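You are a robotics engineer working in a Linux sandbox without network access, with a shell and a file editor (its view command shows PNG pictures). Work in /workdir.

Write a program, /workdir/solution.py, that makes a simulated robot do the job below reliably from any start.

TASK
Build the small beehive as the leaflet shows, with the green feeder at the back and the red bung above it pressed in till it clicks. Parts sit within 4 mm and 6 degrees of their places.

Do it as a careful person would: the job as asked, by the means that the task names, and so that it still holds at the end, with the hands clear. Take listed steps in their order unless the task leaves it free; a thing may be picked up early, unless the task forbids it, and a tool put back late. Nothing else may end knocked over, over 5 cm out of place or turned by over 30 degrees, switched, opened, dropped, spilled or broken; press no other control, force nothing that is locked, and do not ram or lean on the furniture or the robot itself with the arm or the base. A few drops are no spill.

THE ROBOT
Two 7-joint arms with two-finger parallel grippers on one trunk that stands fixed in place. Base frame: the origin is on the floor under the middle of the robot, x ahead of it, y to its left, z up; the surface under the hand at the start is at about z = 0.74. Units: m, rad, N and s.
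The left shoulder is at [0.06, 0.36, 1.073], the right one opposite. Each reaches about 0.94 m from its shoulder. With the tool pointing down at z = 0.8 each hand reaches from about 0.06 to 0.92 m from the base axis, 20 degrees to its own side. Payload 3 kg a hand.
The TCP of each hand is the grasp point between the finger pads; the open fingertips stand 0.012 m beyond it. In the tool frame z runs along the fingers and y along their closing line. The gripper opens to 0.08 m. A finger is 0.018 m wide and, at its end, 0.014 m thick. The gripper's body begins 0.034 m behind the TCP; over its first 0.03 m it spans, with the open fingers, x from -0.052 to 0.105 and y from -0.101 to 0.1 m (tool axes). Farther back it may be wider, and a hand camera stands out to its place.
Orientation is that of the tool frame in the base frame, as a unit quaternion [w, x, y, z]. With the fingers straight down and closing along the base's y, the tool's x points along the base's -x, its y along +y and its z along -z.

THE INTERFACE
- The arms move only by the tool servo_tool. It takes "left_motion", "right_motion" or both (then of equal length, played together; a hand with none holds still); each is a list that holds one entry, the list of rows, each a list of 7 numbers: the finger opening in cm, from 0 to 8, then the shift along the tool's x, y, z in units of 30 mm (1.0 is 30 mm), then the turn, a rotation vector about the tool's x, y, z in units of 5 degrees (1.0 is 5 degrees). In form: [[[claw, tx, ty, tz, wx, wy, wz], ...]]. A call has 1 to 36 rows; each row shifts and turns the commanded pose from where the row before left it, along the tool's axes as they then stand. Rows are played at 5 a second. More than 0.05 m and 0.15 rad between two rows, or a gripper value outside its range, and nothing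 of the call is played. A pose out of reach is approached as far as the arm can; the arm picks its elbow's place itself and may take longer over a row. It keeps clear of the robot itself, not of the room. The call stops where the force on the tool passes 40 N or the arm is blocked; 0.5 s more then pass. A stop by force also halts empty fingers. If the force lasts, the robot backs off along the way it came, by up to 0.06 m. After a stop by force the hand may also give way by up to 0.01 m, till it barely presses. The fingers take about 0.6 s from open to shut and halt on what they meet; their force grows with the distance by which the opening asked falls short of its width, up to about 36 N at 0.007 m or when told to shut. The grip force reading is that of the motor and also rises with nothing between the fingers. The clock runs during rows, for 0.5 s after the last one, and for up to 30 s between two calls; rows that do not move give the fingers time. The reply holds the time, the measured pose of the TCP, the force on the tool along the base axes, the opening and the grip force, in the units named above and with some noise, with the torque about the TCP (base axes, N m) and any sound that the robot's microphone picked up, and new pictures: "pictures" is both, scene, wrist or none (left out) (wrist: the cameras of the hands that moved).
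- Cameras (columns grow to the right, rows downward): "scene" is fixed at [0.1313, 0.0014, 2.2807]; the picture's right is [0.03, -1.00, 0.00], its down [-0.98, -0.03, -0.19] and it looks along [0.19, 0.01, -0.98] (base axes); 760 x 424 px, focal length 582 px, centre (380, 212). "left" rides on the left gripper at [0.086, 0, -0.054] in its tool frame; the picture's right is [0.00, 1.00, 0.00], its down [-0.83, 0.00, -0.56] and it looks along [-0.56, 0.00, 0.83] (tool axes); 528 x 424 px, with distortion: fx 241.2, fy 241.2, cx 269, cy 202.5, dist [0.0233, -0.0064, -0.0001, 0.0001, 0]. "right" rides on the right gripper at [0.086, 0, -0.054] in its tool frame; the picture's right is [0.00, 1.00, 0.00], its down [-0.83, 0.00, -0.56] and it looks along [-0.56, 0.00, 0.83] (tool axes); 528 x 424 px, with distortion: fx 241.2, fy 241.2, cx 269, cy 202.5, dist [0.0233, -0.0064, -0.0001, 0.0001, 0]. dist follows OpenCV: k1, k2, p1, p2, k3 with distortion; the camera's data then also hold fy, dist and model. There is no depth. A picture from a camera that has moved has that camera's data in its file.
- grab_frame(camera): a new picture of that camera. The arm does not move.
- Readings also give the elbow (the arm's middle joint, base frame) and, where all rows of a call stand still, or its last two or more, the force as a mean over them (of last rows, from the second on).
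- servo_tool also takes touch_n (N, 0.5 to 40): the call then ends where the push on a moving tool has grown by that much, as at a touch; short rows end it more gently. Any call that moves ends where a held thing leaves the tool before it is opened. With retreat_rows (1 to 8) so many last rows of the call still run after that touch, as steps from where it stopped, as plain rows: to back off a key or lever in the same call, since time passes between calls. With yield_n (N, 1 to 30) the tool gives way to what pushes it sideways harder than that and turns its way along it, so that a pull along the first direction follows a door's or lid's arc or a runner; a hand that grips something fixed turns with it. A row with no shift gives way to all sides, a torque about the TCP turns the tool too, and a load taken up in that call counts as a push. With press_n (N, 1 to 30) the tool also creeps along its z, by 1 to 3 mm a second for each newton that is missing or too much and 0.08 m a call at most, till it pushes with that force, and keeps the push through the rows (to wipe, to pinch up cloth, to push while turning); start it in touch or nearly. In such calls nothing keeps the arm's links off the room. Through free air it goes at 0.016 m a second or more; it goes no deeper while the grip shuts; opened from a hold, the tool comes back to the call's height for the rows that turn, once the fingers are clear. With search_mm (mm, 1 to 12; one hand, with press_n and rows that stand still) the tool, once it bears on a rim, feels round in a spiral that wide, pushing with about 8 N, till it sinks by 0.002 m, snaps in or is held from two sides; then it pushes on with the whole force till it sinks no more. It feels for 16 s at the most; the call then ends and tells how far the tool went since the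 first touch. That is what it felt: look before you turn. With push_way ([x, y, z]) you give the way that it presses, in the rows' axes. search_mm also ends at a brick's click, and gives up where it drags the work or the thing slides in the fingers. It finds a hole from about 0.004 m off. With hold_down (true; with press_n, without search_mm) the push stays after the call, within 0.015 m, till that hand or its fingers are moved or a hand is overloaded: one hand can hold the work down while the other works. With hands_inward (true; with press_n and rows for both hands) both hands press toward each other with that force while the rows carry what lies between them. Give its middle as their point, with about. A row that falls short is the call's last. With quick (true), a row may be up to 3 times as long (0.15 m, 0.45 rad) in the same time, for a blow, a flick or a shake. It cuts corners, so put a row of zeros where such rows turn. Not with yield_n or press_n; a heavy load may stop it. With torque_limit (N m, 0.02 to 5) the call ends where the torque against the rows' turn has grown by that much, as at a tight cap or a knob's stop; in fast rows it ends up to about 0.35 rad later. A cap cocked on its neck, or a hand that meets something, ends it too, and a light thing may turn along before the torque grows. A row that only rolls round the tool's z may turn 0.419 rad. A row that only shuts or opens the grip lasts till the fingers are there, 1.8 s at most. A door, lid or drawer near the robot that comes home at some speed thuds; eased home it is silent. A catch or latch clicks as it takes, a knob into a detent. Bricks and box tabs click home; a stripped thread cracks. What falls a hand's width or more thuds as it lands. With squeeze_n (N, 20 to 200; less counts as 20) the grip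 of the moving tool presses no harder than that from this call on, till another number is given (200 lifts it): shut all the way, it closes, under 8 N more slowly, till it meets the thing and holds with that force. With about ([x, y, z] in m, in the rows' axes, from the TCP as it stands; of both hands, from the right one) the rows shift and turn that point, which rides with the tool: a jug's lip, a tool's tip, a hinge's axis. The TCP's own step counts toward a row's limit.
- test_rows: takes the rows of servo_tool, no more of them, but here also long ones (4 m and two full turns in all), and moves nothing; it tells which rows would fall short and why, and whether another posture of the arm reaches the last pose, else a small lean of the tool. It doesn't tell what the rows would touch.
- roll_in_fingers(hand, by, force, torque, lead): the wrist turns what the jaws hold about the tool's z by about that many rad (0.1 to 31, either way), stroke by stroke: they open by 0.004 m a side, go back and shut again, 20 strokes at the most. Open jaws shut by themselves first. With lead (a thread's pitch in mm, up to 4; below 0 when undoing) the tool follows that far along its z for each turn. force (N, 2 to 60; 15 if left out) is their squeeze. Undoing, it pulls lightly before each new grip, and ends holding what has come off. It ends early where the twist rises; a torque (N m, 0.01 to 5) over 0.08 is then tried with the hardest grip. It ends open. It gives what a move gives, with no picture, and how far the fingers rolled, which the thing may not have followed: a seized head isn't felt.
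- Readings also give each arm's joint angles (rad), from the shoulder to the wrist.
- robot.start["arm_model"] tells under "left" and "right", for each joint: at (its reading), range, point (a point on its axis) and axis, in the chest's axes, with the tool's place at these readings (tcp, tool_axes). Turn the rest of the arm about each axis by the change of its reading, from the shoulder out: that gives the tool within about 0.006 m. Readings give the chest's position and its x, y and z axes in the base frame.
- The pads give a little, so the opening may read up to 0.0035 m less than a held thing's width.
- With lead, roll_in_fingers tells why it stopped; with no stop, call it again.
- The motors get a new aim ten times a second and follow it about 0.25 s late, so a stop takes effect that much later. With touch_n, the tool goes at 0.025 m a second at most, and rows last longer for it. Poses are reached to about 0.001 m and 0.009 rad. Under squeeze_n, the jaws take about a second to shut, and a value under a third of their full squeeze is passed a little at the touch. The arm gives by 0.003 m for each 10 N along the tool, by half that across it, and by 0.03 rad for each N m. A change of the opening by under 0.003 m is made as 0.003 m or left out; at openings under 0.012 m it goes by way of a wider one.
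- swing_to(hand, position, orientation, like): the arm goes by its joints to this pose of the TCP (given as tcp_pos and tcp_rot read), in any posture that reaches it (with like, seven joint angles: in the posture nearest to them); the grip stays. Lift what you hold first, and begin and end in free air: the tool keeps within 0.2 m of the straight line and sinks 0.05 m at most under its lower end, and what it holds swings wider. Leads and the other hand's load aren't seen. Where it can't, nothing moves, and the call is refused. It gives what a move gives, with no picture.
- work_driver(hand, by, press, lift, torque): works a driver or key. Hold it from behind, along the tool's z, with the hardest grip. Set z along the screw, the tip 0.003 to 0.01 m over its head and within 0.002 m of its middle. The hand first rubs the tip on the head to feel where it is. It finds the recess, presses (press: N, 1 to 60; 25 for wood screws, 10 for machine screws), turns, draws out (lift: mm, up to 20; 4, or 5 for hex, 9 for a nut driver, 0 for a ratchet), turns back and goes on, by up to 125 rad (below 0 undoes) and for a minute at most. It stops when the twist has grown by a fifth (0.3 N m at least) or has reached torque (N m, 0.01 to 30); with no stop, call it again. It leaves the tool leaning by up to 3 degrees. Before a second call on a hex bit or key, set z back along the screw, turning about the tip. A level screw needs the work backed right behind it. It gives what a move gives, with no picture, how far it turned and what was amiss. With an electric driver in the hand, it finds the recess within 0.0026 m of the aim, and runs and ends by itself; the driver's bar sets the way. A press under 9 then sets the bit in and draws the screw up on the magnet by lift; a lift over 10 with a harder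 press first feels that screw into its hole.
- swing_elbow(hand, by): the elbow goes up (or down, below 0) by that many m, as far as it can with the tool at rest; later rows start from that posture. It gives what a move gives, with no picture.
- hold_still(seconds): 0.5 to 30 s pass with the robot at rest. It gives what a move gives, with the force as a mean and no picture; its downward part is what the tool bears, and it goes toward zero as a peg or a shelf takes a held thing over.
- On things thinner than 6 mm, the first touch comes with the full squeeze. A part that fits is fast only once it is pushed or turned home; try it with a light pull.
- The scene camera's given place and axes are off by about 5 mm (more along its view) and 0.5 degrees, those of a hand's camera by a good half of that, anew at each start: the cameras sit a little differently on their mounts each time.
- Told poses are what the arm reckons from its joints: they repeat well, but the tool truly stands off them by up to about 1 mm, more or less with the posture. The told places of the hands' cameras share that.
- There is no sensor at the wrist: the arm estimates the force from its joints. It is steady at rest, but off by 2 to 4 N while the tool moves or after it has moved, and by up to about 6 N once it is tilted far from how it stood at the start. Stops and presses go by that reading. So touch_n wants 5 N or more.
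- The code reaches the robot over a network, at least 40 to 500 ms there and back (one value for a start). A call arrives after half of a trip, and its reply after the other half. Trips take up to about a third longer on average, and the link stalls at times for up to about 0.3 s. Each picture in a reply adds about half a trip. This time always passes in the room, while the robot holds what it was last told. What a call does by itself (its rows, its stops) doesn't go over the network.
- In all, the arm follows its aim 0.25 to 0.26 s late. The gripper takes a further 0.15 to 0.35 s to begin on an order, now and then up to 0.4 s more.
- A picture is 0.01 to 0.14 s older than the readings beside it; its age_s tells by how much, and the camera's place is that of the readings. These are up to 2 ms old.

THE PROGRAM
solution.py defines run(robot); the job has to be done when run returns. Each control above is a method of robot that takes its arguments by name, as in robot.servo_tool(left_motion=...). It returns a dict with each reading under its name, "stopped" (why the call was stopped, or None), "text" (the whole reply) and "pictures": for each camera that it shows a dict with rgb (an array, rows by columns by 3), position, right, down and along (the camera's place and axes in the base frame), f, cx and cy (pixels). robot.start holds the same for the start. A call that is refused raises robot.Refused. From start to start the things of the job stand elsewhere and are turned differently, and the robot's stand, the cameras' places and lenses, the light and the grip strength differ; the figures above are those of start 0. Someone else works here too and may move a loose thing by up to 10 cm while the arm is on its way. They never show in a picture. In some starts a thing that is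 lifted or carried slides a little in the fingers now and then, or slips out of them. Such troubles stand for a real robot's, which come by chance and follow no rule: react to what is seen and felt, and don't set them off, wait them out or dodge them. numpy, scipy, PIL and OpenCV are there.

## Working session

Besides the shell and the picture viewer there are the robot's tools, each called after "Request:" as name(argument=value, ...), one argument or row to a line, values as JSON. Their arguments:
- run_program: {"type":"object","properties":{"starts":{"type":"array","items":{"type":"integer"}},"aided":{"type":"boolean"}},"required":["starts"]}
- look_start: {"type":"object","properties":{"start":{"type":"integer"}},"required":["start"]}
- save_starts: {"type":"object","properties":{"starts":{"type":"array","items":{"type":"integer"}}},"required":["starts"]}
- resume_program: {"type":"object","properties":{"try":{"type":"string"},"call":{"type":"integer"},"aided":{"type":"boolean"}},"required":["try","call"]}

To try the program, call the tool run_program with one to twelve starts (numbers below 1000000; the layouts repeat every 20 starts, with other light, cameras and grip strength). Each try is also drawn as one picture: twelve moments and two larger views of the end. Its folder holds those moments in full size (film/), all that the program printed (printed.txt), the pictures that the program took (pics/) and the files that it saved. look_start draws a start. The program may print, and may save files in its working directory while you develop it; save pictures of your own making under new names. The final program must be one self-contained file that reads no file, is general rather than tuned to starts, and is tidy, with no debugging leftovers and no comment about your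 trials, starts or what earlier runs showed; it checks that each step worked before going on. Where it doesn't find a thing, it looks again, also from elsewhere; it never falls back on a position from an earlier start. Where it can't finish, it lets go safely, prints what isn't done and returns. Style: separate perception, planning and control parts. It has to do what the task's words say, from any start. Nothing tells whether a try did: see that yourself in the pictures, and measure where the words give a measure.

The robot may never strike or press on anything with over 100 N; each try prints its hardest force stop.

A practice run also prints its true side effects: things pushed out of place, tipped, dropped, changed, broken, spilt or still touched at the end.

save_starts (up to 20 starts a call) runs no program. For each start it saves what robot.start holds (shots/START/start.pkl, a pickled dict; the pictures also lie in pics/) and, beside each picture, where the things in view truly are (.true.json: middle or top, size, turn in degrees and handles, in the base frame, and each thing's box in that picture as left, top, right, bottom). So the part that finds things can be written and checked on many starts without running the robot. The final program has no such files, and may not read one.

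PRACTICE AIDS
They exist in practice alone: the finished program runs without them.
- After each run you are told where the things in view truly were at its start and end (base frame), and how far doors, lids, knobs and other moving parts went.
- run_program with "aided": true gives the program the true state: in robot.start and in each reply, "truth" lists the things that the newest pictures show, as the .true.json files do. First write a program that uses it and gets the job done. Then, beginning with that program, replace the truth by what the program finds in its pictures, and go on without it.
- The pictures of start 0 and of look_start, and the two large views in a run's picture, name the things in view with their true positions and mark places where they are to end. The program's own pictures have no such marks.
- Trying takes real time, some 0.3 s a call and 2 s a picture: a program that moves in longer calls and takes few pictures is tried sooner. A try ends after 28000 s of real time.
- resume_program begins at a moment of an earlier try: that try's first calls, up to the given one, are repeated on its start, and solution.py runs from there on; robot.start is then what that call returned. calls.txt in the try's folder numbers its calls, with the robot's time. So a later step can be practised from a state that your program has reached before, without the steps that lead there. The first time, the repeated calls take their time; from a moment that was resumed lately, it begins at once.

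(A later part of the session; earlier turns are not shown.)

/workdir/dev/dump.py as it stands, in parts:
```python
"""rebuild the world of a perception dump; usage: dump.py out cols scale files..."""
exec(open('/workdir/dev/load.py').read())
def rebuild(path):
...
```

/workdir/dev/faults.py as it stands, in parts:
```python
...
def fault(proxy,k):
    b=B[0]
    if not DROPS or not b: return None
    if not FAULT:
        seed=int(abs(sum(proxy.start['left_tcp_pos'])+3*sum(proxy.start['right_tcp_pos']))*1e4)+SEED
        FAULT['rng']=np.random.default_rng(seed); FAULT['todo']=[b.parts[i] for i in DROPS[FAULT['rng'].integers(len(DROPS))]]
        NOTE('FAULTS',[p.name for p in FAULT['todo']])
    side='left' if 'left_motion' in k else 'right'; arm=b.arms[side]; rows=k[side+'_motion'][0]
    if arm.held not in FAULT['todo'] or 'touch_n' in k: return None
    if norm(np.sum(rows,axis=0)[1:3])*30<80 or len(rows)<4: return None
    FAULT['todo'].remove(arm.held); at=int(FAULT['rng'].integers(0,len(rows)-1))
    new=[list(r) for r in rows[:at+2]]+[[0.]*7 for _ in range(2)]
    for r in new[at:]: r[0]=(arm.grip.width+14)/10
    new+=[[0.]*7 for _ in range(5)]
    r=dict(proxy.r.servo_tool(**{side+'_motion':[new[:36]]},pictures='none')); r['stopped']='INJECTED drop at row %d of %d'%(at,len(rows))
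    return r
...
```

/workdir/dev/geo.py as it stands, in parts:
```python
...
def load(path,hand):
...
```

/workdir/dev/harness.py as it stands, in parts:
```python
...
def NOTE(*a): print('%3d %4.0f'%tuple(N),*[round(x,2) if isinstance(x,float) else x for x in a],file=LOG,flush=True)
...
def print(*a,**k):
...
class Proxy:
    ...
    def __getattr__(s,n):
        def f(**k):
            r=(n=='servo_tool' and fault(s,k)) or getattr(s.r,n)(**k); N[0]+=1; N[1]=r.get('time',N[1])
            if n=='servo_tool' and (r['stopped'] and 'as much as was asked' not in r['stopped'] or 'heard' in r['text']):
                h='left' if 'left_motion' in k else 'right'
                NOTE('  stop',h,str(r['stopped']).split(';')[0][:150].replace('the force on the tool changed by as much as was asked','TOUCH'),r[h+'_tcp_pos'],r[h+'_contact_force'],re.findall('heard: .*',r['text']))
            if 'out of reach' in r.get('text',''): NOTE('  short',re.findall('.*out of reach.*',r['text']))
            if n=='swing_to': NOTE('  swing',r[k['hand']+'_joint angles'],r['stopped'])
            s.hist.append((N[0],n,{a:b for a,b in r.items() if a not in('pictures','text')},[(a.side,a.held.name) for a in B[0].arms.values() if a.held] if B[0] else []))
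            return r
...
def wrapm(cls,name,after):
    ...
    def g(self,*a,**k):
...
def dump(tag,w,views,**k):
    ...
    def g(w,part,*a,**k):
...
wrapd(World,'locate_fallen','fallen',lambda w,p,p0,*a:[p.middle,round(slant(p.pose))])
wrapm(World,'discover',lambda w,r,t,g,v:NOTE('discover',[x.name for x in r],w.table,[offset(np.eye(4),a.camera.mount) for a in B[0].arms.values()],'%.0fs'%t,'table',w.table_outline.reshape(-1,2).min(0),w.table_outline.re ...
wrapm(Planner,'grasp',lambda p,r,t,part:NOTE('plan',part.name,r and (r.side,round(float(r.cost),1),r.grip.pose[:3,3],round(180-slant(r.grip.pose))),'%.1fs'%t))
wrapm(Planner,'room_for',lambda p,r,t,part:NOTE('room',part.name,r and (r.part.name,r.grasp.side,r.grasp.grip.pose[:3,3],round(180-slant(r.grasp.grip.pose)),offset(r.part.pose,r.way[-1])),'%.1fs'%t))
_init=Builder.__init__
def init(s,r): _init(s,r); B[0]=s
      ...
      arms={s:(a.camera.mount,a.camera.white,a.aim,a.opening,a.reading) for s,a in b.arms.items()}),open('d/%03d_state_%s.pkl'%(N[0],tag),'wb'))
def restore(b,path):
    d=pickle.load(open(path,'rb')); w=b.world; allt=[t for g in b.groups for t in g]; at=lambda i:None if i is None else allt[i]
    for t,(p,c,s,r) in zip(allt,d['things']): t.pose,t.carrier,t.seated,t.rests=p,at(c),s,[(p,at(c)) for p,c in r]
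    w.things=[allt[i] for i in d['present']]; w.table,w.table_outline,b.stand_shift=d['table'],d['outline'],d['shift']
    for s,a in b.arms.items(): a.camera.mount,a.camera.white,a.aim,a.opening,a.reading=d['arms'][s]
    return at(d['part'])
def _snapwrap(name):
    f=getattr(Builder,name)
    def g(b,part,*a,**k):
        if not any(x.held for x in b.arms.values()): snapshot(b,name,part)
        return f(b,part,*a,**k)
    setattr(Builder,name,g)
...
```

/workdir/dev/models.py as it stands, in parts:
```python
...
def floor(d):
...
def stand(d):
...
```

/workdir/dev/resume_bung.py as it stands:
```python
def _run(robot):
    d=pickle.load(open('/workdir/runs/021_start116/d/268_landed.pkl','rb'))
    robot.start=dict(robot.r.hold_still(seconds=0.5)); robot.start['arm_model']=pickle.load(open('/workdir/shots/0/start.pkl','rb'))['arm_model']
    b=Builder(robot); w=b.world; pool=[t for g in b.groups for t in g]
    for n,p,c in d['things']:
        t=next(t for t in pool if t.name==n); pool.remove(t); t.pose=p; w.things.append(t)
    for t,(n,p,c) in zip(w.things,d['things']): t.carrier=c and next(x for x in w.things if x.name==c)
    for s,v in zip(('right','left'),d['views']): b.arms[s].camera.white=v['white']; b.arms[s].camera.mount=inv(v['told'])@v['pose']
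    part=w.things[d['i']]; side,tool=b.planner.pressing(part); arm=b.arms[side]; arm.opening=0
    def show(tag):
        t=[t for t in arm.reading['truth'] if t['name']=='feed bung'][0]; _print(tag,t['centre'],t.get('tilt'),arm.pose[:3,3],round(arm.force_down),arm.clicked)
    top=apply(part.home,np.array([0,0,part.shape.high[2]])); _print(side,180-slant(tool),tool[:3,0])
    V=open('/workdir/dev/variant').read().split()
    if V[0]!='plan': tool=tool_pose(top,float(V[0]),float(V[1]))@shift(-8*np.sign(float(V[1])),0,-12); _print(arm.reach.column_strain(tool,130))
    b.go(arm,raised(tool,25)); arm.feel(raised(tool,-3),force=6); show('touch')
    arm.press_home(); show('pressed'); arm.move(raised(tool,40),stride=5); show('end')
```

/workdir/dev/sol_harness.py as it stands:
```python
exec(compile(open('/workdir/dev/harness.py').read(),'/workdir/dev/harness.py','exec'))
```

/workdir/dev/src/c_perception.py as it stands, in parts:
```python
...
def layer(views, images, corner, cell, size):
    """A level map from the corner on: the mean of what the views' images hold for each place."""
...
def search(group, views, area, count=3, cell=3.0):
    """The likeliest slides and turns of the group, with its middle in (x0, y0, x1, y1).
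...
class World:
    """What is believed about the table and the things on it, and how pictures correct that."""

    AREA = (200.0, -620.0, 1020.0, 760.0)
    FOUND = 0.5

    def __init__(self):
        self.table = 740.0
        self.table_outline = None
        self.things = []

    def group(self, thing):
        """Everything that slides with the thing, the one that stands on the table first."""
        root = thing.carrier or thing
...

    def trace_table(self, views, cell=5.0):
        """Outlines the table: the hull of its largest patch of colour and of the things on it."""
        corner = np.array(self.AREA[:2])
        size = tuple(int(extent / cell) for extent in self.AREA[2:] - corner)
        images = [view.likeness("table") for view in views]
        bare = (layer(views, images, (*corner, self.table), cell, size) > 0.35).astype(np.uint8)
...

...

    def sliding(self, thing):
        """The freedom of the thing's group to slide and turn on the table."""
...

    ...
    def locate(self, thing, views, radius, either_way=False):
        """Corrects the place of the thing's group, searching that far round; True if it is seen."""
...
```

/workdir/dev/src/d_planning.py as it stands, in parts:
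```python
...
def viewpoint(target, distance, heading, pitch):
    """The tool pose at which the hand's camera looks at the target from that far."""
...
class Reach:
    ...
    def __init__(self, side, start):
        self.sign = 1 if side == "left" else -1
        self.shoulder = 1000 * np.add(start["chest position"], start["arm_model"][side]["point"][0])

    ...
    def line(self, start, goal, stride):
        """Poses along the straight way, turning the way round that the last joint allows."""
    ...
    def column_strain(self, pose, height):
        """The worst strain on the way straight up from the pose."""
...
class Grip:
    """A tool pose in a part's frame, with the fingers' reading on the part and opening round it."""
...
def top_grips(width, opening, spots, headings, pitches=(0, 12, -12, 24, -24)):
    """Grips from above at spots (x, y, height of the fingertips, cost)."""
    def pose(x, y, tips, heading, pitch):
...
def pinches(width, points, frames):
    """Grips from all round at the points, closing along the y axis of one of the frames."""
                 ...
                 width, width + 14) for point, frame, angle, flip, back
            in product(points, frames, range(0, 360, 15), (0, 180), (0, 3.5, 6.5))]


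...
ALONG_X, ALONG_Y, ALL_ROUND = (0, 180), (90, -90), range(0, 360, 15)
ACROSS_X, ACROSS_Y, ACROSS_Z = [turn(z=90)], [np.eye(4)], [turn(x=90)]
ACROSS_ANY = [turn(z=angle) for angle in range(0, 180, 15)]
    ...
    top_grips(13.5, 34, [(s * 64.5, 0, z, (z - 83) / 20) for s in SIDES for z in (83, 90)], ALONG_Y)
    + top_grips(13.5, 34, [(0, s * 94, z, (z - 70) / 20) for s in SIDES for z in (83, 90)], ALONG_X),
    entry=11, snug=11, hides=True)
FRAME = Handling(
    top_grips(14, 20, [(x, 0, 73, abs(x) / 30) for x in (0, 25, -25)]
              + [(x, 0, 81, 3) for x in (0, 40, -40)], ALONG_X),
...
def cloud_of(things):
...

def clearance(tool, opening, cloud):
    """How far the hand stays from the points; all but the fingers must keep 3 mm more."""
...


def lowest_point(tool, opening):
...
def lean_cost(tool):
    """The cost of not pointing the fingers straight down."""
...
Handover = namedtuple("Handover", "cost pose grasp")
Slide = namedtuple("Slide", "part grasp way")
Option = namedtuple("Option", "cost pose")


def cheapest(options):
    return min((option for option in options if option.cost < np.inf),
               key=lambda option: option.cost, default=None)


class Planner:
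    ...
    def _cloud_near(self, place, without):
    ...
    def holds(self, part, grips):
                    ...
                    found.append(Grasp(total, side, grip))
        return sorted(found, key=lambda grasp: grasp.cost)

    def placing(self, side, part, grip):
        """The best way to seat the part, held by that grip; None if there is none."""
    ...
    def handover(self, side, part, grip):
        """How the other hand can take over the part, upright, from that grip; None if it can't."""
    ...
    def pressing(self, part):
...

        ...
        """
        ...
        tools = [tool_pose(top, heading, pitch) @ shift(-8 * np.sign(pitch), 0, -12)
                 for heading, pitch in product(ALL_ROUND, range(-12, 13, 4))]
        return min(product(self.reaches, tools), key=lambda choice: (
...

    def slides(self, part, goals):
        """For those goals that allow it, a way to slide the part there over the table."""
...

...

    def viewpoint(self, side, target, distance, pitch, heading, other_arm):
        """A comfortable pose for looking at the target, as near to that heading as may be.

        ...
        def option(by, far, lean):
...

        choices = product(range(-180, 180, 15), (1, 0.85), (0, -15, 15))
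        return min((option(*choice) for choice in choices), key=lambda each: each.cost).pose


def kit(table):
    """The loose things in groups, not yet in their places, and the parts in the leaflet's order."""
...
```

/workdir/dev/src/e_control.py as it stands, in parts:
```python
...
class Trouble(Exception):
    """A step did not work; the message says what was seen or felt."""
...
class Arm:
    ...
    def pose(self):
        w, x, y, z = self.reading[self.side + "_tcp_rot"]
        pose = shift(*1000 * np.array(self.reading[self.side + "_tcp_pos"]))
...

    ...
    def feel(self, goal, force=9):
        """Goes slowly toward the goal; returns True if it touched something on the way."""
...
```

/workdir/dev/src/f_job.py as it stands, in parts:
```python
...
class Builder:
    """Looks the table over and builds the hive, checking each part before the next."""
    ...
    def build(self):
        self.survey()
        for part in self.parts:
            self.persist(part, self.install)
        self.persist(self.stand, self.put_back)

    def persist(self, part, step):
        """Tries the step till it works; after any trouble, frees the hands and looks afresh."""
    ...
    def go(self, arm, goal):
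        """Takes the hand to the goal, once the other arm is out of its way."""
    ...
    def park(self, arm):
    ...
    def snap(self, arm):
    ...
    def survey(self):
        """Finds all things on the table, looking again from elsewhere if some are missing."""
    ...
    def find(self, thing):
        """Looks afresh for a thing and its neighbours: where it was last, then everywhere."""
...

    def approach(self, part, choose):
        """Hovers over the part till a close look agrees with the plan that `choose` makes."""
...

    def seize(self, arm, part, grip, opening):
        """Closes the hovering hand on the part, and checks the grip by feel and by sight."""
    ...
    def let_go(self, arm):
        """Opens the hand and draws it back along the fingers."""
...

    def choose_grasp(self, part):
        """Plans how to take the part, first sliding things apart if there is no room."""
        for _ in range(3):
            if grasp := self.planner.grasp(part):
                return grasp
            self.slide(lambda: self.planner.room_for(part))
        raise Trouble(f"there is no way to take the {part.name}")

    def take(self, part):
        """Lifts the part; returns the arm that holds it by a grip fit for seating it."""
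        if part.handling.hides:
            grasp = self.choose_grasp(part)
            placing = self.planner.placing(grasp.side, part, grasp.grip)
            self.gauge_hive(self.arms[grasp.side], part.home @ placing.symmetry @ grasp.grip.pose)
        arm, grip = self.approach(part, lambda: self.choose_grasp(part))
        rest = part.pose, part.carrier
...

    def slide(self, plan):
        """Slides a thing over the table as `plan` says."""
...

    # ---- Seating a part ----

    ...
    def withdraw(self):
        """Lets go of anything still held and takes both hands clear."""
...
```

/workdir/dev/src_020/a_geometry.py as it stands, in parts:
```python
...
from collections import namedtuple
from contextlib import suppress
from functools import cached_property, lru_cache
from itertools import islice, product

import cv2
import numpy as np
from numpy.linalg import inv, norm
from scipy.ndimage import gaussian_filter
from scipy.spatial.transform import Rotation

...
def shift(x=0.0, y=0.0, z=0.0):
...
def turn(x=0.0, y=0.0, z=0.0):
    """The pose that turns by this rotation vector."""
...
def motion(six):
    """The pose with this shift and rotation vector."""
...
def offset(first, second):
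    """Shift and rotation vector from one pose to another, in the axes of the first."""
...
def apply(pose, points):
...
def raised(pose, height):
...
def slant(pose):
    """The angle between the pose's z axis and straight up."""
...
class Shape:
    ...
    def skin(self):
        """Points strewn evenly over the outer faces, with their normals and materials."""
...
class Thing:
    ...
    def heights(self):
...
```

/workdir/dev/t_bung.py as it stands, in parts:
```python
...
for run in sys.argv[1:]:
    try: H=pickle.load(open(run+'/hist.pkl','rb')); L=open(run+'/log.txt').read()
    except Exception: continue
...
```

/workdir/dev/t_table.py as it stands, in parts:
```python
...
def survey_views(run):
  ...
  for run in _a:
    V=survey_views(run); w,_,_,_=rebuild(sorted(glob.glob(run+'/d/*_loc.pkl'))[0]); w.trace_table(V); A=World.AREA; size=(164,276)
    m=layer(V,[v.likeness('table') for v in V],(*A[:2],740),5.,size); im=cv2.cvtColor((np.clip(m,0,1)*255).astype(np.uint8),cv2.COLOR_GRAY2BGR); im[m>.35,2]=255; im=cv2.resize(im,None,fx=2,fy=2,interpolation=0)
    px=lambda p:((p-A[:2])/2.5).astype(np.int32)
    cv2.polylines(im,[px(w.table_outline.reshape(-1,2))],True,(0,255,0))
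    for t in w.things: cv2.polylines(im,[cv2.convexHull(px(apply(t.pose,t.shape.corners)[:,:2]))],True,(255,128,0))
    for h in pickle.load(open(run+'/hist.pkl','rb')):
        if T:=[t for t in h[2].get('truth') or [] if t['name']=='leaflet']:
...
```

View /workdir/v/a.png

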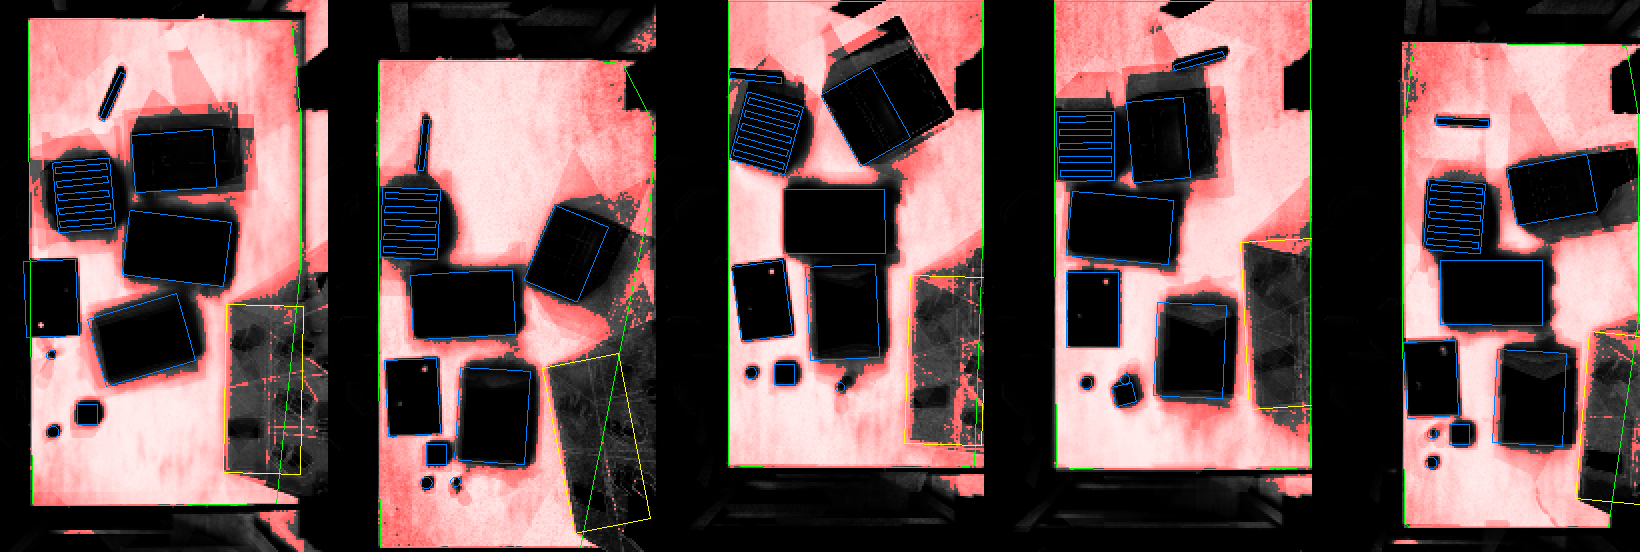

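```bash
cd /workdir/dev; python - <<'E'
def sub(s,a,b,new):
    i=s.index(a); j=s.index(b,i); return s[:i]+new+s[j:]
p='src/a_geometry.py'; s=open(p).read()
s=s.replace("from contextlib import suppress","from contextlib import contextmanager, suppress")
s=s.replace("from scipy.spatial.transform","from scipy.spatial import KDTree\nfrom scipy.spatial.transform")
open(p,'w').write(s)

p='src/c_perception.py'; s=open(p).read()
s=s.replace('''    FOUND = 0.5
''','''    CELL = 5.0
    FOUND = 0.5
''').replace("        self.table_outline = None\n","        self.usable = None\n")
s=sub(s,'    def trace_table(','    def sliding(','''    def trace_table(self, views):
        """Maps where things can stand: on the bare table, and where known things hide it."""
        size = tuple(self._cells(np.array([self.AREA[2:]]))[0])
        likeness = layer(views, [view.likeness("table") for view in views],
                         (*self.AREA[:2], self.table), self.CELL, size)
        patches, _ = label(binary_opening(likeness > 0.35, np.ones((7, 7))))
        taken = np.zeros(likeness.shape, np.uint8)
        for thing in self.things:
            corners = self._cells(apply(thing.pose, thing.shape.corners))
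            cv2.fillConvexPoly(taken, cv2.convexHull(corners), 1)
        near_things = distance_transform_edt(taken == 0) * self.CELL < 36
        bare = (patches > 0) & np.isin(patches, patches[near_things])
        top = cv2.convexHull(cv2.findNonZero(taken | bare))
        self.usable = cv2.fillConvexPoly(taken, top, 1) & (bare | near_things)

    def _cells(self, points):
        inside = np.clip(points[:, :2], self.AREA[:2], self.AREA[2:])
        return ((inside - self.AREA[:2]) / self.CELL).astype(np.int32)

    def on_table(self, points):
        """The share of the points that lie over usable table."""
        columns, rows = self._cells(points).T
        return np.pad(self.usable, (0, 1))[rows, columns].mean()

    def shove(self, root, pose):
        """Notes that a thing, with all that sits in it, has come to this pose."""
        move = pose @ inv(root.pose)
        for thing in self.group(root):
            thing.pose = move @ thing.pose

    @contextmanager
    def supposing(self, root, pose):
        """For the while, the thing is taken to have come to this pose."""
        before = root.pose
        self.shove(root, pose)
        try:
            yield
        finally:
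            self.shove(root, before)

''')
open(p,'w').write(s)
p='src/a_geometry.py'; s=open(p).read()
s=s.replace("from scipy.ndimage import gaussian_filter","from scipy.ndimage import binary_opening, distance_transform_edt, gaussian_filter, label")
open(p,'w').write(s)

p='src/d_planning.py'; s=open(p).read()
s=s.replace('''def clearance(tool''','''def fingertip_grips(part):
    """Ways to bear on the part from above, as it lies, with the fingers closed."""
    cloud, middle = cloud_of([part]), part.middle[:2]
    spots = [(*at, cloud[norm(cloud[:, :2] - at, axis=1) < 17, 2].max() + 2, norm(at - middle) / 40)
             for at in (middle, *apply(part.pose, 0.8 * part.shape.skin[0][:12]
                                       + 0.2 * part.shape.middle)[:, :2])]
    return [Grip(grip.cost, inv(part.pose) @ grip.pose, 0, 0)
            for grip in top_grips(0, 0, spots, ALL_ROUND, (0, 12, -12, -24, -36))]


def clearance(tool''')
s=sub(s,'    def slides(self','    def viewpoint(self','''    def slides(self, part, grips, goals):
        """For those goals that allow it, a way to slide the part there by one of the grips."""
        def fits(pose):
            points = apply(pose, part.shape.cloud[::3])
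            return (self.world.on_table(points) > 0.9
                    and obstacles.query(points, distance_upper_bound=5)[0].min() == np.inf)

        holds = self.holds(part, grips)
        obstacles = KDTree(self._cloud_near(part.middle, self.world.group(part)))
        for goal in goals if holds else ():
            step = offset(part.pose, goal)
            way = [part.pose @ motion(step * share) for share in np.linspace(1, 0.125, 8)]
            if not all(map(fits, way)):
                continue
            for grasp in holds[:30]:
                if all(clearance(tool, grasp.grip.opening, obstacles.data) >= 1
                       and self.reaches[grasp.side].column_strain(tool, 130) < np.inf
                       for tool in way @ grasp.grip.pose):
                    yield Slide(part, grasp, step)
                    break

    def _movable_near(self, part):
        """The loose parts round the part, from itself outward."""
        return sorted((thing for thing in self.world.things if isinstance(thing, Part)
                       and not thing.carrier and norm(thing.middle - part.middle) < 250),
                      key=lambda thing: norm(thing.middle - part.middle))

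    def room_for(self, part):
        """A slide of the part, or else of a neighbour, after which it can be taken; or None."""
        for thing in self._movable_near(part) if slant(part.pose) < 20 else ():
            turns = (0, 30, -30, 60, -60) if thing is part else (0,)
            goals = [stepped(thing.pose, distance, way) @ turn(z=by)
                     for distance, by, way in product((40, 65, 90, 120), turns, range(0, 360, 30))]
            for slide in self.slides(thing, thing.handling.grips, goals):
                with self.world.supposing(thing, thing.pose @ motion(slide.step)):
                    if any(self.placing(grasp.side, part, grasp.grip)
                           for grasp in self.holds(part, part.handling.grips)[:4]
                           if slant(grasp.grip.pose) > 160 and grasp.cost < 2.5):
                        return slide
        return None

    def way_out(self, part):
        """A drag of the part, or else a slide of a neighbour, that leaves it in more open table."""
        def crowding(thing, goal):
            with self.world.supposing(thing, goal):
                others = self._cloud_near(part.middle, [part]) - part.middle
                return np.sum(np.exp(-(norm(others[:, :2], axis=1) / 90) ** 2)) + 20

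        for thing in self._movable_near(part):
            now = crowding(thing, thing.pose)
            goals = [Option(crowding(thing, goal) / now + distance / 600, goal)
                     for distance, way in product((50, 80, 110, 150), ALL_ROUND)
                     for goal in [stepped(thing.pose, distance, way)]]
            goals = [goal.pose for goal in sorted(goals, key=by_cost) if goal.cost < 0.9]
            grips = fingertip_grips(part) if thing is part else thing.handling.grips
            if slide := next(self.slides(thing, grips, goals), None):
                return slide
        return None

''')
s=s.replace('''Slide = namedtuple("Slide", "part grasp way")''','''# A move of a part over the table, as a shift and rotation vector in its own axes.
Slide = namedtuple("Slide", "part grasp step")''')
s=s.replace('''def cheapest(options):
    return min((option for option in options if option.cost < np.inf),
               key=lambda option: option.cost, default=None)
''','''by_cost = attrgetter("cost")


def cheapest(options):
    return min((option for option in options if option.cost < np.inf), key=by_cost, default=None)


def stepped(pose, distance, heading):
    """The pose moved that far over the table."""
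    return shift(*distance * turn(z=heading)[:2, 0]) @ pose
''').replace('Option = namedtuple("Option", "cost pose")\n\n\nby_cost','Option = namedtuple("Option", "cost pose")\nby_cost')
s=s.replace("key=lambda grasp: grasp.cost","key=by_cost").replace("key=lambda each: each.cost","key=by_cost")
open(p,'w').write(s)
p='src/a_geometry.py'; s=open(p).read()
s=s.replace("from itertools import islice, product\n","from itertools import islice, product\nfrom operator import attrgetter\n")
open(p,'w').write(s)

p='src/f_job.py'; s=open(p).read()
s=sub(s,'    def approach(self','    def seize(','''    def hover(self, part, grasp):
        """Takes a close look from above the grasp; True if the part lies as that was planned."""
        arm, planned = self.arms[grasp.side], part.pose
        arm.opening = 80
        if arm.wound_up:
            self.park(arm)
        self.go(arm, raised(part.pose @ grasp.grip.pose, 125))
        if not self.world.locate(part, [self.snap(arm)], 130):
            part.failed_grips.append((arm.side, grasp.grip))
            raise Trouble(f"the {part.name} is not where it was")
        return norm(offset(planned, part.pose)) < 5

    def approach(self, part):
        """Brings a hand over the part; returns its arm and the grip to take."""
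        for _ in range(5):
            grasp = self.choose_grasp(part)
            if self.hover(part, grasp):
                return self.arms[grasp.side], grasp.grip
        raise Trouble(f"the {part.name} was never twice in the same place")

''')
s=sub(s,'    def choose_grasp(self','    def take(','''    def choose_grasp(self, part):
        """Plans how to take the part, first moving things apart if there is no room."""
        for _ in range(5):
            if grasp := self.planner.grasp(part):
                return grasp
            slide = self.planner.room_for(part) or self.planner.way_out(part)
            if not slide:
                break
            if slide.grasp.grip.width:
                self.slide(*slide)
            else:
                self.drag(*slide)
        raise Trouble(f"there is no room to take the {part.name}")

''')
s=s.replace("self.approach(part, lambda: self.choose_grasp(part))","self.approach(part)")
s=sub(s,'    def slide(self, plan)','    # ---- Seating a part','''    def slide(self, part, grasp, step):
        """Grips the part and slides it over the table, unless it lies otherwise than planned."""
        if not self.hover(part, grasp):
            return
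        arm, start = self.arms[grasp.side], part.pose
        self.seize(arm, part, grasp.grip, grasp.grip.opening)
        arm.held = None
        try:
            arm.feel(start @ motion(step) @ arm.grip.pose, force=20)
        finally:
            self.world.shove(part, arm.pose @ inv(arm.grip.pose))
            if part is self.stand:
                self.stand_shift += part.pose[:3, 3] - start[:3, 3]
            self.let_go(arm)

    def drag(self, part, grasp, step):
        """Draws the part along under the closed fingertips, and looks how far it followed."""
        arm, tool, way = self.arms[grasp.side], part.pose @ grasp.grip.pose, part.pose[:3, :3] @ step[:3]
        arm.opening = 0
        self.go(arm, raised(tool, 20))
        if arm.feel(raised(tool, -10), force=6) and arm.pose[2, 3] < tool[2, 3] + 4:
            arm.move(raised(arm.aim, -3))
            arm.feel(shift(*way) @ arm.aim, force=20)
        arm.move(raised(arm.aim, 40), stride=8)
        self.find(part)

    def put_back(self, stand):
        """Undoes the slides of the frame stand, as far as there is room."""
        for _ in range(3):
            goals = [shift(*-share * self.stand_shift) @ stand.pose for share in (1, 0.85, 0.7, 0.5)]
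            slide = next(self.planner.slides(stand, stand.handling.grips, goals), None)
            if norm(self.stand_shift) > 15 and slide:
                self.slide(*slide)
        if norm(self.stand_shift) > 40:
            raise Trouble("the frame stand is not back in its place")

''')
open(p,'w').write(s)

p='harness.py'; s=open(p).read()
s=s.replace(",'table',w.table_outline.reshape(-1,2).min(0),w.table_outline.reshape(-1,2).max(0))",",'usable',int(w.usable.sum()))")
s=sub(s,"wrapm(Planner,'room_for'","_init=Builder","""for _n in ('room_for','way_out'): wrapm(Planner,_n,lambda p,r,t,part,n=_n:NOTE(n,part.name,r and (r.part.name,r.grasp.side,r.grasp.grip.width,r.grasp.grip.pose[:3,3],round(180-slant(r.part.pose@r.grasp.grip.pose)),r.part.pose[:3,:3]@r.step[:3],r.step[3:]),'%.1fs'%t))
""")
s=s.replace("w.table_outline","w.usable")
open(p,'w').write(s)
E
cat > mkstate.py <<'E'
"""mkstate.py run:call ... : state snapshots for old runs from their 'fallen' dumps"""
import sys; _b=sys.argv[1:]; sys.argv[1:]=['lib']
exec(open('/workdir/dev/t_table.py').read())
for a in _b:
    run,n=a.split(':'); run='/workdir/runs/'+run; n=int(n)
    w0,_,_,_=rebuild(sorted(glob.glob(run+'/d/*_loc.pkl'))[0]); w0.trace_table(survey_views(run))
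    w,V,t,d=rebuild(run+'/d/%03d_fallen.pkl'%n); H=pickle.load(open(run+'/hist.pkl','rb')); R=[h[2] for h in H if h[0]<=n and 'left_tcp_pos' in h[2]][-1]
    table=float(re.search(r'discover \[.*?\] ([\d.]+)',open(run+'/log.txt').read())[1]); arms={}
    _,LV,_,_=rebuild([f for f in sorted(glob.glob(run+'/d/*_landed.pkl')) if len(pickle.load(open(f,'rb'))['views'])==2][0])
    LV.sort(key=lambda v:-v.hands[0].pose[1,3])
    for s,v in zip(('left','right'),LV):
        q=R[s+'_tcp_rot']; P=shift(*1000*np.array(R[s+'_tcp_pos'])); P[:3,:3]=Rotation.from_quat([*q[1:],q[0]]).as_matrix()
        arms[s]=(inv(v.told)@v.pose,v.camera.white,P,80,R)
    groups,parts=kit(740.); allt=[x for g in groups for x in g]; assert [x.name for x in allt][:len(w.things)]==[x.name for x in w.things]
    ix=lambda x:None if x is None else w.things.index(x)
    things=[(x.pose,None if x is t else ix(x.carrier),x is not t and x.carrier is w.things[0],[]) for x in w.things]
    pickle.dump(dict(part=ix(t),present=list(range(len(w.things))),table=table,outline=w0.usable,shift=np.zeros(3),things=things,arms=arms,model=pickle.load(open('/workdir/shots/0/start.pkl','rb'))['arm_model']),open(run+'/d/%03d_state_find.pkl'%n,'wb'))
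E
python mkstate.py 020_start5:110 020_start13:130 020_start15:205 020_start6:426 020_start18:321 020_start9:301 020_start16:332 020_start14:404 020_start1:96 020_start7:453
cat > t_out.py <<'E'
import sys; _a=sys.argv[1:]
exec(open('/workdir/dev/load.py').read()); import re
h=open('/workdir/dev/harness.py').read(); exec(h[h.index('def restore'):h.index('def _snapwrap')])
class Rb: start=pickle.load(open('/workdir/shots/0/start.pkl','rb'))
ims=[]
for a in _a:
    run,n=a.split(':'); b=Builder(Rb); part=restore(b,glob.glob('/workdir/runs/%s/d/%03d_state_*.pkl'%(run,int(n)))[0]); P=b.planner; w=b.world; out=[]; t0=time.time()
    im=cv2.cvtColor(cv2.resize(w.usable*90,None,fx=3,fy=3,interpolation=0),cv2.COLOR_GRAY2BGR); px=lambda p:((p[...,:2]-w.AREA[:2])*.6).astype(np.int32)
    def draw(t,c): cv2.polylines(im,[cv2.convexHull(px(apply(t.pose,t.shape.corners)))],True,c)
    for t in w.things: draw(t,(0,0,255) if t is part else (255,160,0))
    for k in range(4):
        if g:=P.grasp(part): out.append('GRASP %s %.1f'%(g.side,g.cost)); break
        sl=P.room_for(part) or P.way_out(part)
        if not sl: out.append('NONE'); break
        tool=sl.part.pose@sl.grasp.grip.pose; out.append('%s w%d lean%d %s'%(sl.part.name,sl.grasp.grip.width,180-slant(tool),(sl.part.pose[:3,:3]@sl.step[:3])[:2].round()))
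        cv2.line(im,*map(tuple,px(apply(tool,np.array([[0,-100,0],[0,100,0.]]))).tolist()),(255,255,255))
        w.shove(sl.part,sl.part.pose@motion(sl.step)); draw(sl.part,(0,255,0))
    print(a,part.name,'slant %d z %d'%(slant(part.pose),part.middle[2]),out,'%.0fs'%(time.time()-t0))
    im=np.ascontiguousarray(im[::-1][30:630,40:460]); cv2.putText(im,a[4:],(5,20),0,.6,(0,255,255),2); ims.append(im)
while len(ims)%5: ims.append(ims[0]*0)
cv2.imwrite('/workdir/v/a.png',np.vstack([np.hstack(ims[i:i+5]) for i in range(0,len(ims),5)]))
E
python t_out.py 020_start5:110 020_start13:130 020_start15:205 020_start6:426 020_start18:321 020_start9:301 020_start16:332 020_start14:404 020_start1:96 020_start7:453
```

```text
020_start5:110 feeder slant 0 z 782 ['feeder w0 lean11 [106. 106.]', 'GRASP left 1.9'] 5s
020_start13:130 feeder slant 91 z 748 ['feeder w0 lean23 [95. 55.]', 'feeder w0 lean0 [57. 57.]', 'NONE'] 8s
020_start15:205 comb frame slant 88 z 746 ['NONE'] 3s
020_start6:426 comb frame slant 85 z 748 ['NONE'] 4s
020_start18:321 comb frame slant 0 z 782 ['comb frame w0 lean35 [ 75. 130.]', 'GRASP left 1.9'] 6s
020_start9:301 comb frame slant 87 z 753 ['NONE'] 3s
020_start16:332 comb frame slant 87 z 762 ['NONE'] 4s
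020_start14:404 bung slant 0 z 749 ['NONE'] 19s
020_start1:96 body slant 90 z 811 ['body w0 lean0 [25. 43.]', 'NONE'] 4s
020_start7:453 roof slant 151 z 781 ['NONE'] 1s
```

View /workdir/v/a.png

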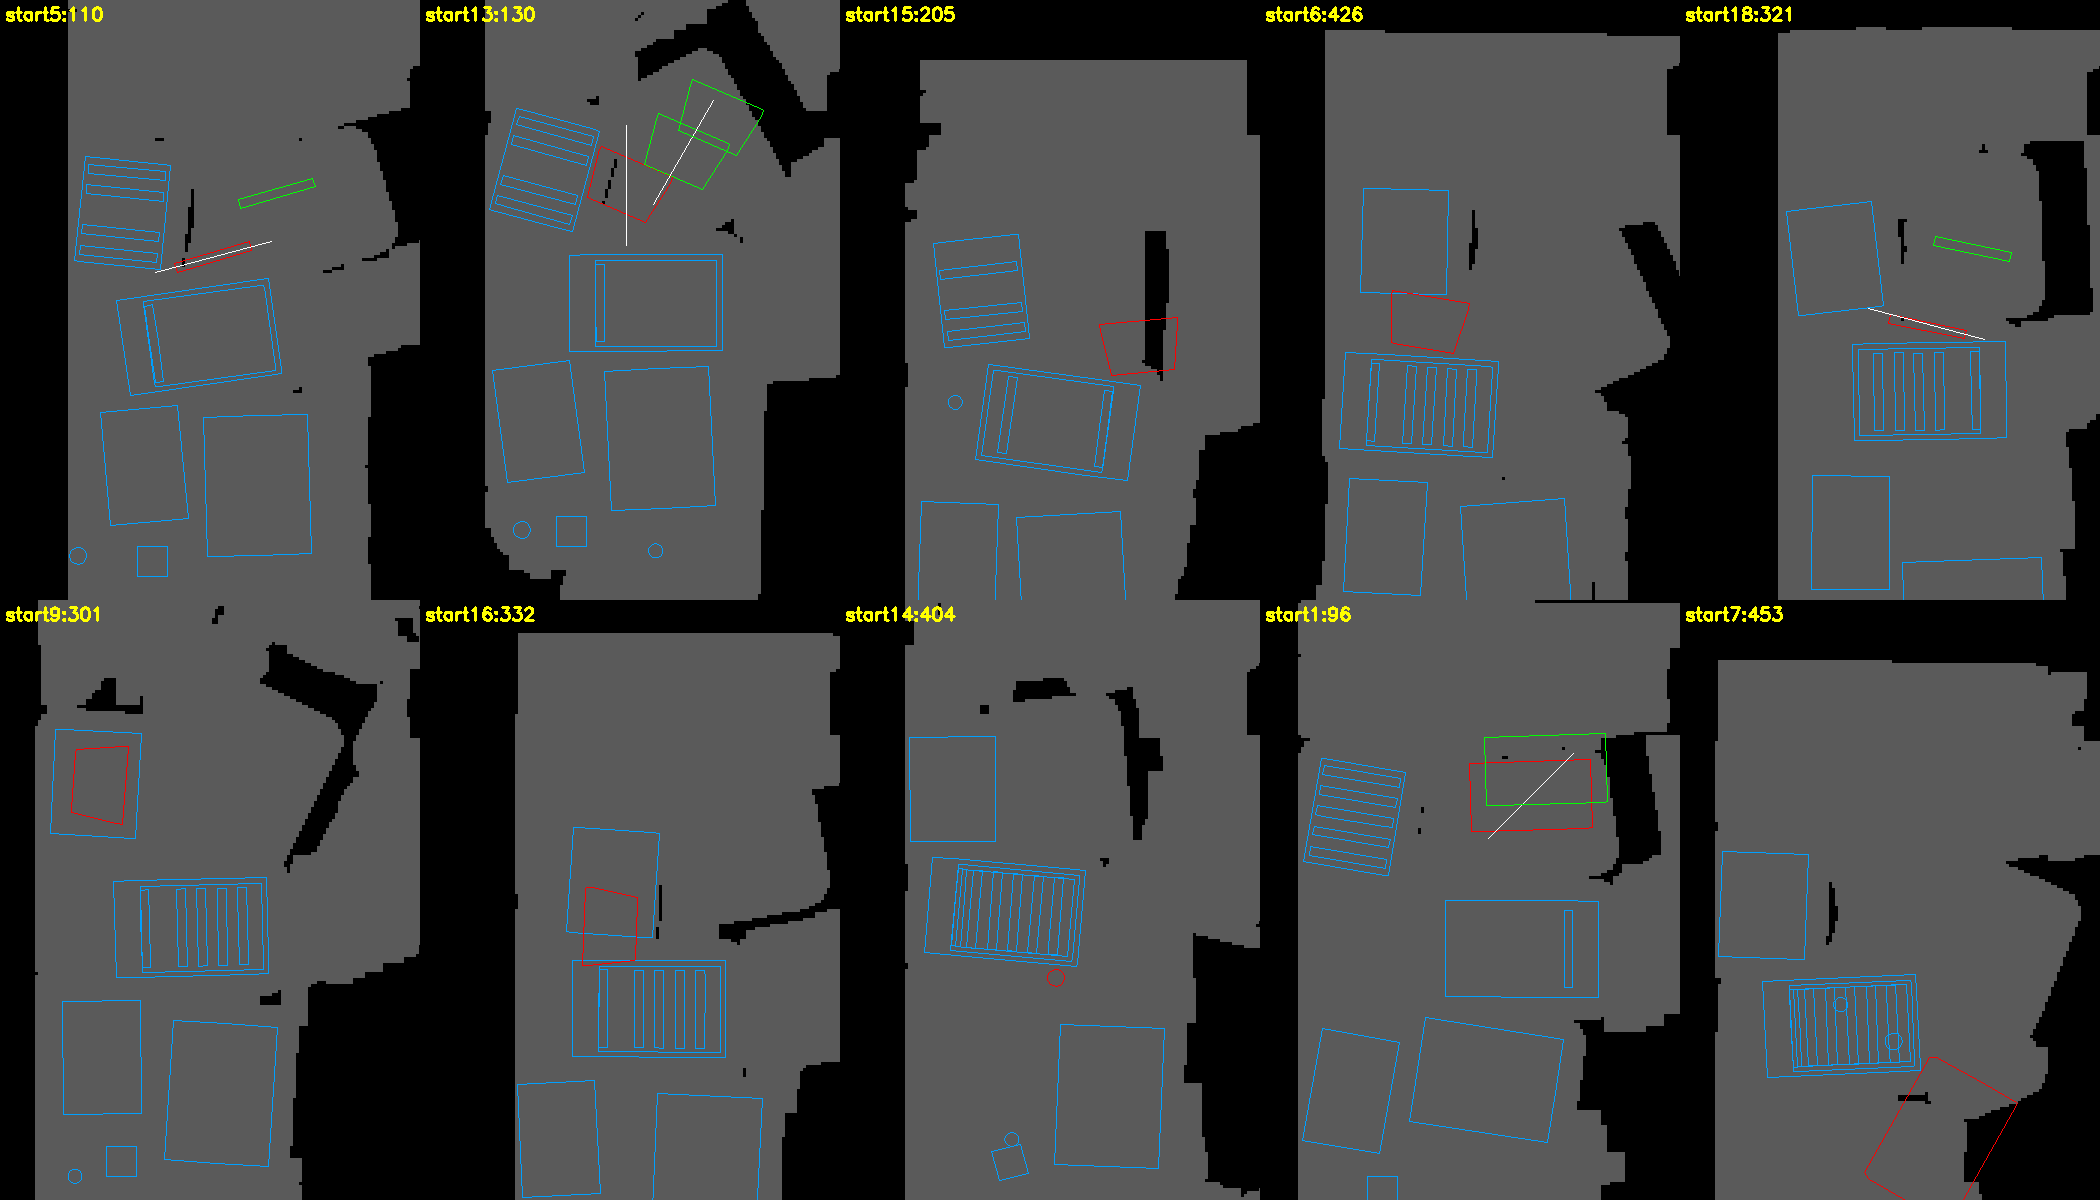

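```bash
cd /workdir/dev; python - <<'E'
def sub(s,a,b,new):
    i=s.index(a); j=s.index(b,i); return s[:i]+new+s[j:]
p='src/c_perception.py'; s=open(p).read()
s=sub(s,'    def trace_table(','    def _cells(','''    def trace_table(self, views):
        """Maps where things can stand: the bare table, the known things and the gaps between."""
        def within(distance, cells):
            return distance_transform_edt(~cells) * self.CELL < distance

        size = tuple(self._cells(np.array([self.AREA[2:]]))[0])
        likeness = layer(views, [view.likeness("table") for view in views],
                         (*self.AREA[:2], self.table), self.CELL, size)
        patches, _ = label(binary_opening(likeness > 0.35, np.ones((7, 7))))
        taken = np.zeros(likeness.shape, np.uint8)
        for thing in self.things:
            corners = self._cells(apply(thing.pose, thing.shape.corners))
            cv2.fillConvexPoly(taken, cv2.convexHull(corners), 1)
        bare = (patches > 0) & np.isin(patches, patches[within(35, taken > 0)])
        self.usable = ~within(70, ~within(70, bare | (taken > 0)))

''')
open(p,'w').write(s)
p='src/d_planning.py'; s=open(p).read()
s=s.replace("(0, 12, -12, -24, -36))]","(0, 12, -12, 24, -24, -36))]")
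s=s.replace('''    def slides(self, part, grips, goals):
        """For those goals that allow it, a way to slide the part there by one of the grips."""''','''    def slides(self, part, grips, goals, leaving=()):
        """For those goals that allow it, a way to slide the part there by one of the grips.

        On its way it may touch the things that it is leaving.
        """''')
s=s.replace('''        holds = self.holds(part, grips)
        obstacles = KDTree(self._cloud_near(part.middle, self.world.group(part)))
''','''        holds, group = self.holds(part, grips), self.world.group(part)
        cloud = self._cloud_near(part.middle, group)
        obstacles = KDTree(self._cloud_near(part.middle, [*group, *leaving]))
''').replace("obstacles.data","cloud")
s=s.replace("next(self.slides(thing, grips, goals), None):\n                return slide\n        return None\n\n    def viewpoint","next(self.slides(thing, grips, goals, leaving=[part]), None):\n                return slide\n        return None\n\n    def viewpoint")
s=s.replace('''              + top_grips''','''              + top_grips''')
s=s.replace('''for s in SIDES for z in (83, 90)], ALONG_X),
    entry=11''','''for s in SIDES for z in (83, 90)], ALONG_X),
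    pinches(13.5, [(s * 64.5, y, 88) for s in SIDES for y in (0, 34, -34)], ACROSS_X)
    + pinches(13.5, [(x, s * 94, 92) for s in SIDES for x in (0, 25, -25)], ACROSS_Y),
    entry=11''')
s=s.replace("range(-12, 13, 4))]","range(-24, 25, 4))]")
open(p,'w').write(s)
p='src/f_job.py'; s=open(p).read()
s=s.replace('''        self.survey()
''','''        self.survey()
        if apply(inv(self.stand.pose), self.floor.middle)[1] > 0:
            # The stand is the same either way round; the comb nearest the hive is to go last.
            self.world.shove(self.stand, self.stand.pose @ turn(z=180))
''')
open(p,'w').write(s)
E
sed -i 's/cv2.resize(w.usable\*90,/cv2.resize(w.usable.astype(np.uint8)*90,/' t_out.py
L="020_start5:110 020_start13:130 020_start15:205 020_start6:426 020_start18:321 020_start9:301 020_start16:332 020_start14:404 020_start1:96"
python mkstate.py $L; python t_out.py $L
cat > t_dbg.py <<'E'
exec(open('/workdir/dev/t_out.py').read().split('ims=[]')[0])
import collections
b=Builder(Rb); part=restore(b,'/workdir/runs/020_start13/d/130_state_find.pkl'); P=b.planner; w=b.world
part.pose=shift(95,55)@part.pose; print(part.pose, part.heights.min(), w.table)
c=collections.Counter(); own=cloud_of([part])
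for g in part.handling.pinches:
    tool=part.pose@g.pose
    c['lean' if lean_cost(tool)==np.inf else 'table' if lowest_point(tool,g.opening)<w.table+1 else 'own %.1f'%clearance(tool,g.opening,own) if clearance(tool,g.opening,own)<.5 else 'ok']+=1
print(c); H=P.holds(part,part.handling.pinches); print([(h.side,round(h.cost,1),h.grip.pose[:3,3],P.handover(h.side,part,h.grip) is not None) for h in H[:8]])
E
python t_dbg.py
```

```text
020_start5:110 feeder slant 0 z 782 ['feeder w0 lean11 [106. 106.]', 'GRASP left 1.9'] 5s
020_start13:130 feeder slant 91 z 748 ['feeder w0 lean23 [95. 55.]', 'feeder w0 lean0 [57. 57.]', 'feeder w0 lean0 [43. 25.]', 'NONE'] 10s
020_start15:205 comb frame slant 88 z 746 ['comb frame w0 lean0 [55. 95.]', 'GRASP left 5.8'] 3s
020_start6:426 comb frame slant 85 z 748 ['NONE'] 5s
020_start18:321 comb frame slant 0 z 782 ['comb frame w0 lean24 [ 75. 130.]', 'GRASP left 1.9'] 6s
020_start9:301 comb frame slant 87 z 753 ['frame stand w13 lean0 [ 39. 145.]', 'GRASP left 6.7'] 5s
020_start16:332 comb frame slant 87 z 762 ['frame stand w13 lean0 [  0. 110.]', 'NONE'] 9s
020_start14:404 bung slant 0 z 749 ['NONE'] 17s
020_start1:96 body slant 90 z 811 ['body w0 lean0 [40. 69.]', 'NONE'] 5s
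[[  0.92  -0.01   0.39 689.42]
 [ -0.39  -0.03   0.92 415.67]
 [ -0.    -1.    -0.03 749.47]
 [  0.     0.     0.     1.  ]] 739.4633979470206 739.95
Counter({'lean': 1212, 'table': 84})
[]
```

```bash
cd /workdir/dev; sed -i 's/(0, 180), (0, 3.5, 6.5))\]/(0, 180), (0, 4, 6.5, 8.5))]/' src/d_planning.py; cat > t_dbg.py <<'E'
exec(open('/workdir/dev/t_out.py').read().split('ims=[]')[0])
import collections
def why(b,part,grips):
    w=b.world; c=collections.Counter(); own=cloud_of([part]); oth=b.planner._cloud_near(part.middle,[part]); best=-9
    for g in grips:
        tool=part.pose@g.pose
        k='lean' if lean_cost(tool)==np.inf else 'table' if lowest_point(tool,g.opening)<w.table+1 else 'own' if clearance(tool,g.opening,own)<.5 else 'others' if clearance(tool,g.opening,oth)<1 else 'ok'; c[k]+=1
    H=b.planner.holds(part,grips); print(part.name,dict(c),len(H),[(h.side,round(float(h.cost),1),round(180-slant(part.pose@h.grip.pose))) for h in H[:4]]); return H
def st(a):
    b=Builder(Rb); return b,restore(b,glob.glob('/workdir/runs/020_start%s/d/%03d_state_*.pkl'%a)[0])
if __name__=='__main__':
    b,part=st((6,426)); why(b,part,fingertip_grips(part)); why(b,b.stand,b.stand.handling.grips); print([t.name for t in b.planner._movable_near(part)])
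    b,part=st((14,404)); H=why(b,part,fingertip_grips(part)); print(apply(inv(b.floor.pose),part.middle))
    b,part=st((1,96)); H=why(b,part,part.handling.pinches); print(part.pose[:3,:3]);print([(b.planner.placing(h.side,part,h.grip),b.planner.handover(h.side,part,h.grip)) for h in H[:4]])
E
python t_dbg.py
```

```text
comb frame {'others': 1869, 'ok': 3} 3 [('left', 2.0, 0), ('left', 3.3, 12), ('left', 3.8, 24)]
frame stand {'ok': 43, 'own': 12, 'others': 5} 48 [('left', 0.1, 0), ('left', 0.1, 0), ('left', 0.4, 12), ('left', 0.4, 12)]
['comb frame', 'frame stand']
bung {'others': 1872} 0 []
[102.54  77.14  10.44]
body {'lean': 1968, 'own': 336} 0 []
[[-0.    1.   -0.03]
 [ 0.    0.03  1.  ]
 [ 1.    0.   -0.  ]]
[]
```

```bash
cd /workdir/dev; python - <<'E'
def sub(s,a,b,new):
    i=s.index(a); j=s.index(b,i); return s[:i]+new+s[j:]
p='src/d_planning.py'; s=open(p).read()
s=s.replace('''    pinches(13.5, [(s * 64.5, y, 88) for s in SIDES for y in (0, 34, -34)], ACROSS_X)
    + pinches(13.5, [(x, s * 94, 92) for s in SIDES for x in (0, 25, -25)], ACROSS_Y),
''','')
s=s.replace("(0, 12, -12, 24, -24, -36))]","(0, 15, -15, 30, -30))]")
s=s.replace('''                others = self._cloud_near(part.middle, [part]) - part.middle
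                return np.sum(np.exp(-(norm(others[:, :2], axis=1) / 90) ** 2)) + 20
''','''                others = self._cloud_near(part.middle, [part]) if thing is part else cloud_of([thing])
                return np.sum(np.exp(-(norm((others - part.middle)[:, :2], axis=1) / 90) ** 2)) + 20
''')
s=s.replace('ACROSS_X, ACROSS_Y, ACROSS_Z = [turn(z=90)], [np.eye(4)], [turn(x=90)]','ACROSS_Y, ACROSS_Z = [np.eye(4)], [turn(x=90)]')
open(p,'w').write(s)
E
grep -n ACROSS_X src/*; L="020_start5:110 020_start13:130 020_start15:205 020_start6:426 020_start18:321 020_start9:301 020_start16:332 020_start14:404"; python t_out.py $L
cat > resume_part.py <<'E'
# resumes at a state snapshot; dev/plan holds "run call [parts to install]" lines, picked by the hand positions
def _run(robot):
    r=dict(robot.r.hold_still(seconds=0.5)); here=np.r_[r['left_tcp_pos'],r['right_tcp_pos']]; best=None
    for l in open('/workdir/dev/plan'):
        run,n,count=l.split(); f=sorted(glob.glob('/workdir/runs/%s/d/%03d_state_*.pkl'%(run,int(n))))[0]; d=pickle.load(open(f,'rb'))
        e=norm(here-np.r_[d['arms']['left'][4]['left_tcp_pos'],d['arms']['right'][4]['right_tcp_pos']])
        if best is None or e<best[0]: best=e,f,d,int(count),int(n)
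    e,f,d,count,N[0]=best; robot.start=dict(r,arm_model=d['model']); b=Builder(robot); part=restore(b,f); NOTE('RESUME',f,e)
    for a in b.arms.values(): a.reading=r
    try:
        i=b.parts.index(part)
        if 'find' in f: b.find(part)
        for p in b.parts[i:i+count]: b.persist(p,b.install)
        if count>1: b.persist(b.stand,b.put_back)
        print('done')
    except Trouble as t: print('Stopped',t)
    b.withdraw()
E
cp resume_part.py resume.py; echo "020_start13 130 1" > plan
```

```text
020_start5:110 feeder slant 0 z 782 ['feeder w0 lean14 [106. 106.]', 'GRASP left 1.9'] 5s
020_start13:130 feeder slant 91 z 748 ['feeder w0 lean29 [95. 55.]', 'feeder w0 lean0 [57. 57.]', 'feeder w0 lean0 [43. 25.]', 'NONE'] 11s
020_start15:205 comb frame slant 88 z 746 ['comb frame w0 lean0 [55. 95.]', 'GRASP left 5.8'] 3s
020_start6:426 comb frame slant 85 z 748 ['frame stand w13 lean0 [ -0. 110.]', 'comb frame w0 lean0 [130.  75.]', 'GRASP left 5.6'] 8s
020_start18:321 comb frame slant 0 z 782 ['comb frame w0 lean30 [ 75. 130.]', 'GRASP left 1.9'] 6s
020_start9:301 comb frame slant 87 z 753 ['frame stand w13 lean0 [ 39. 145.]', 'GRASP left 6.7'] 4s
020_start16:332 comb frame slant 87 z 762 ['frame stand w13 lean0 [  0. 150.]', 'GRASP left 6.4'] 6s
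020_start14:404 bung slant 0 z 749 ['bung w0 lean30 [-145.  -39.]', 'GRASP right 3.4'] 21s
```

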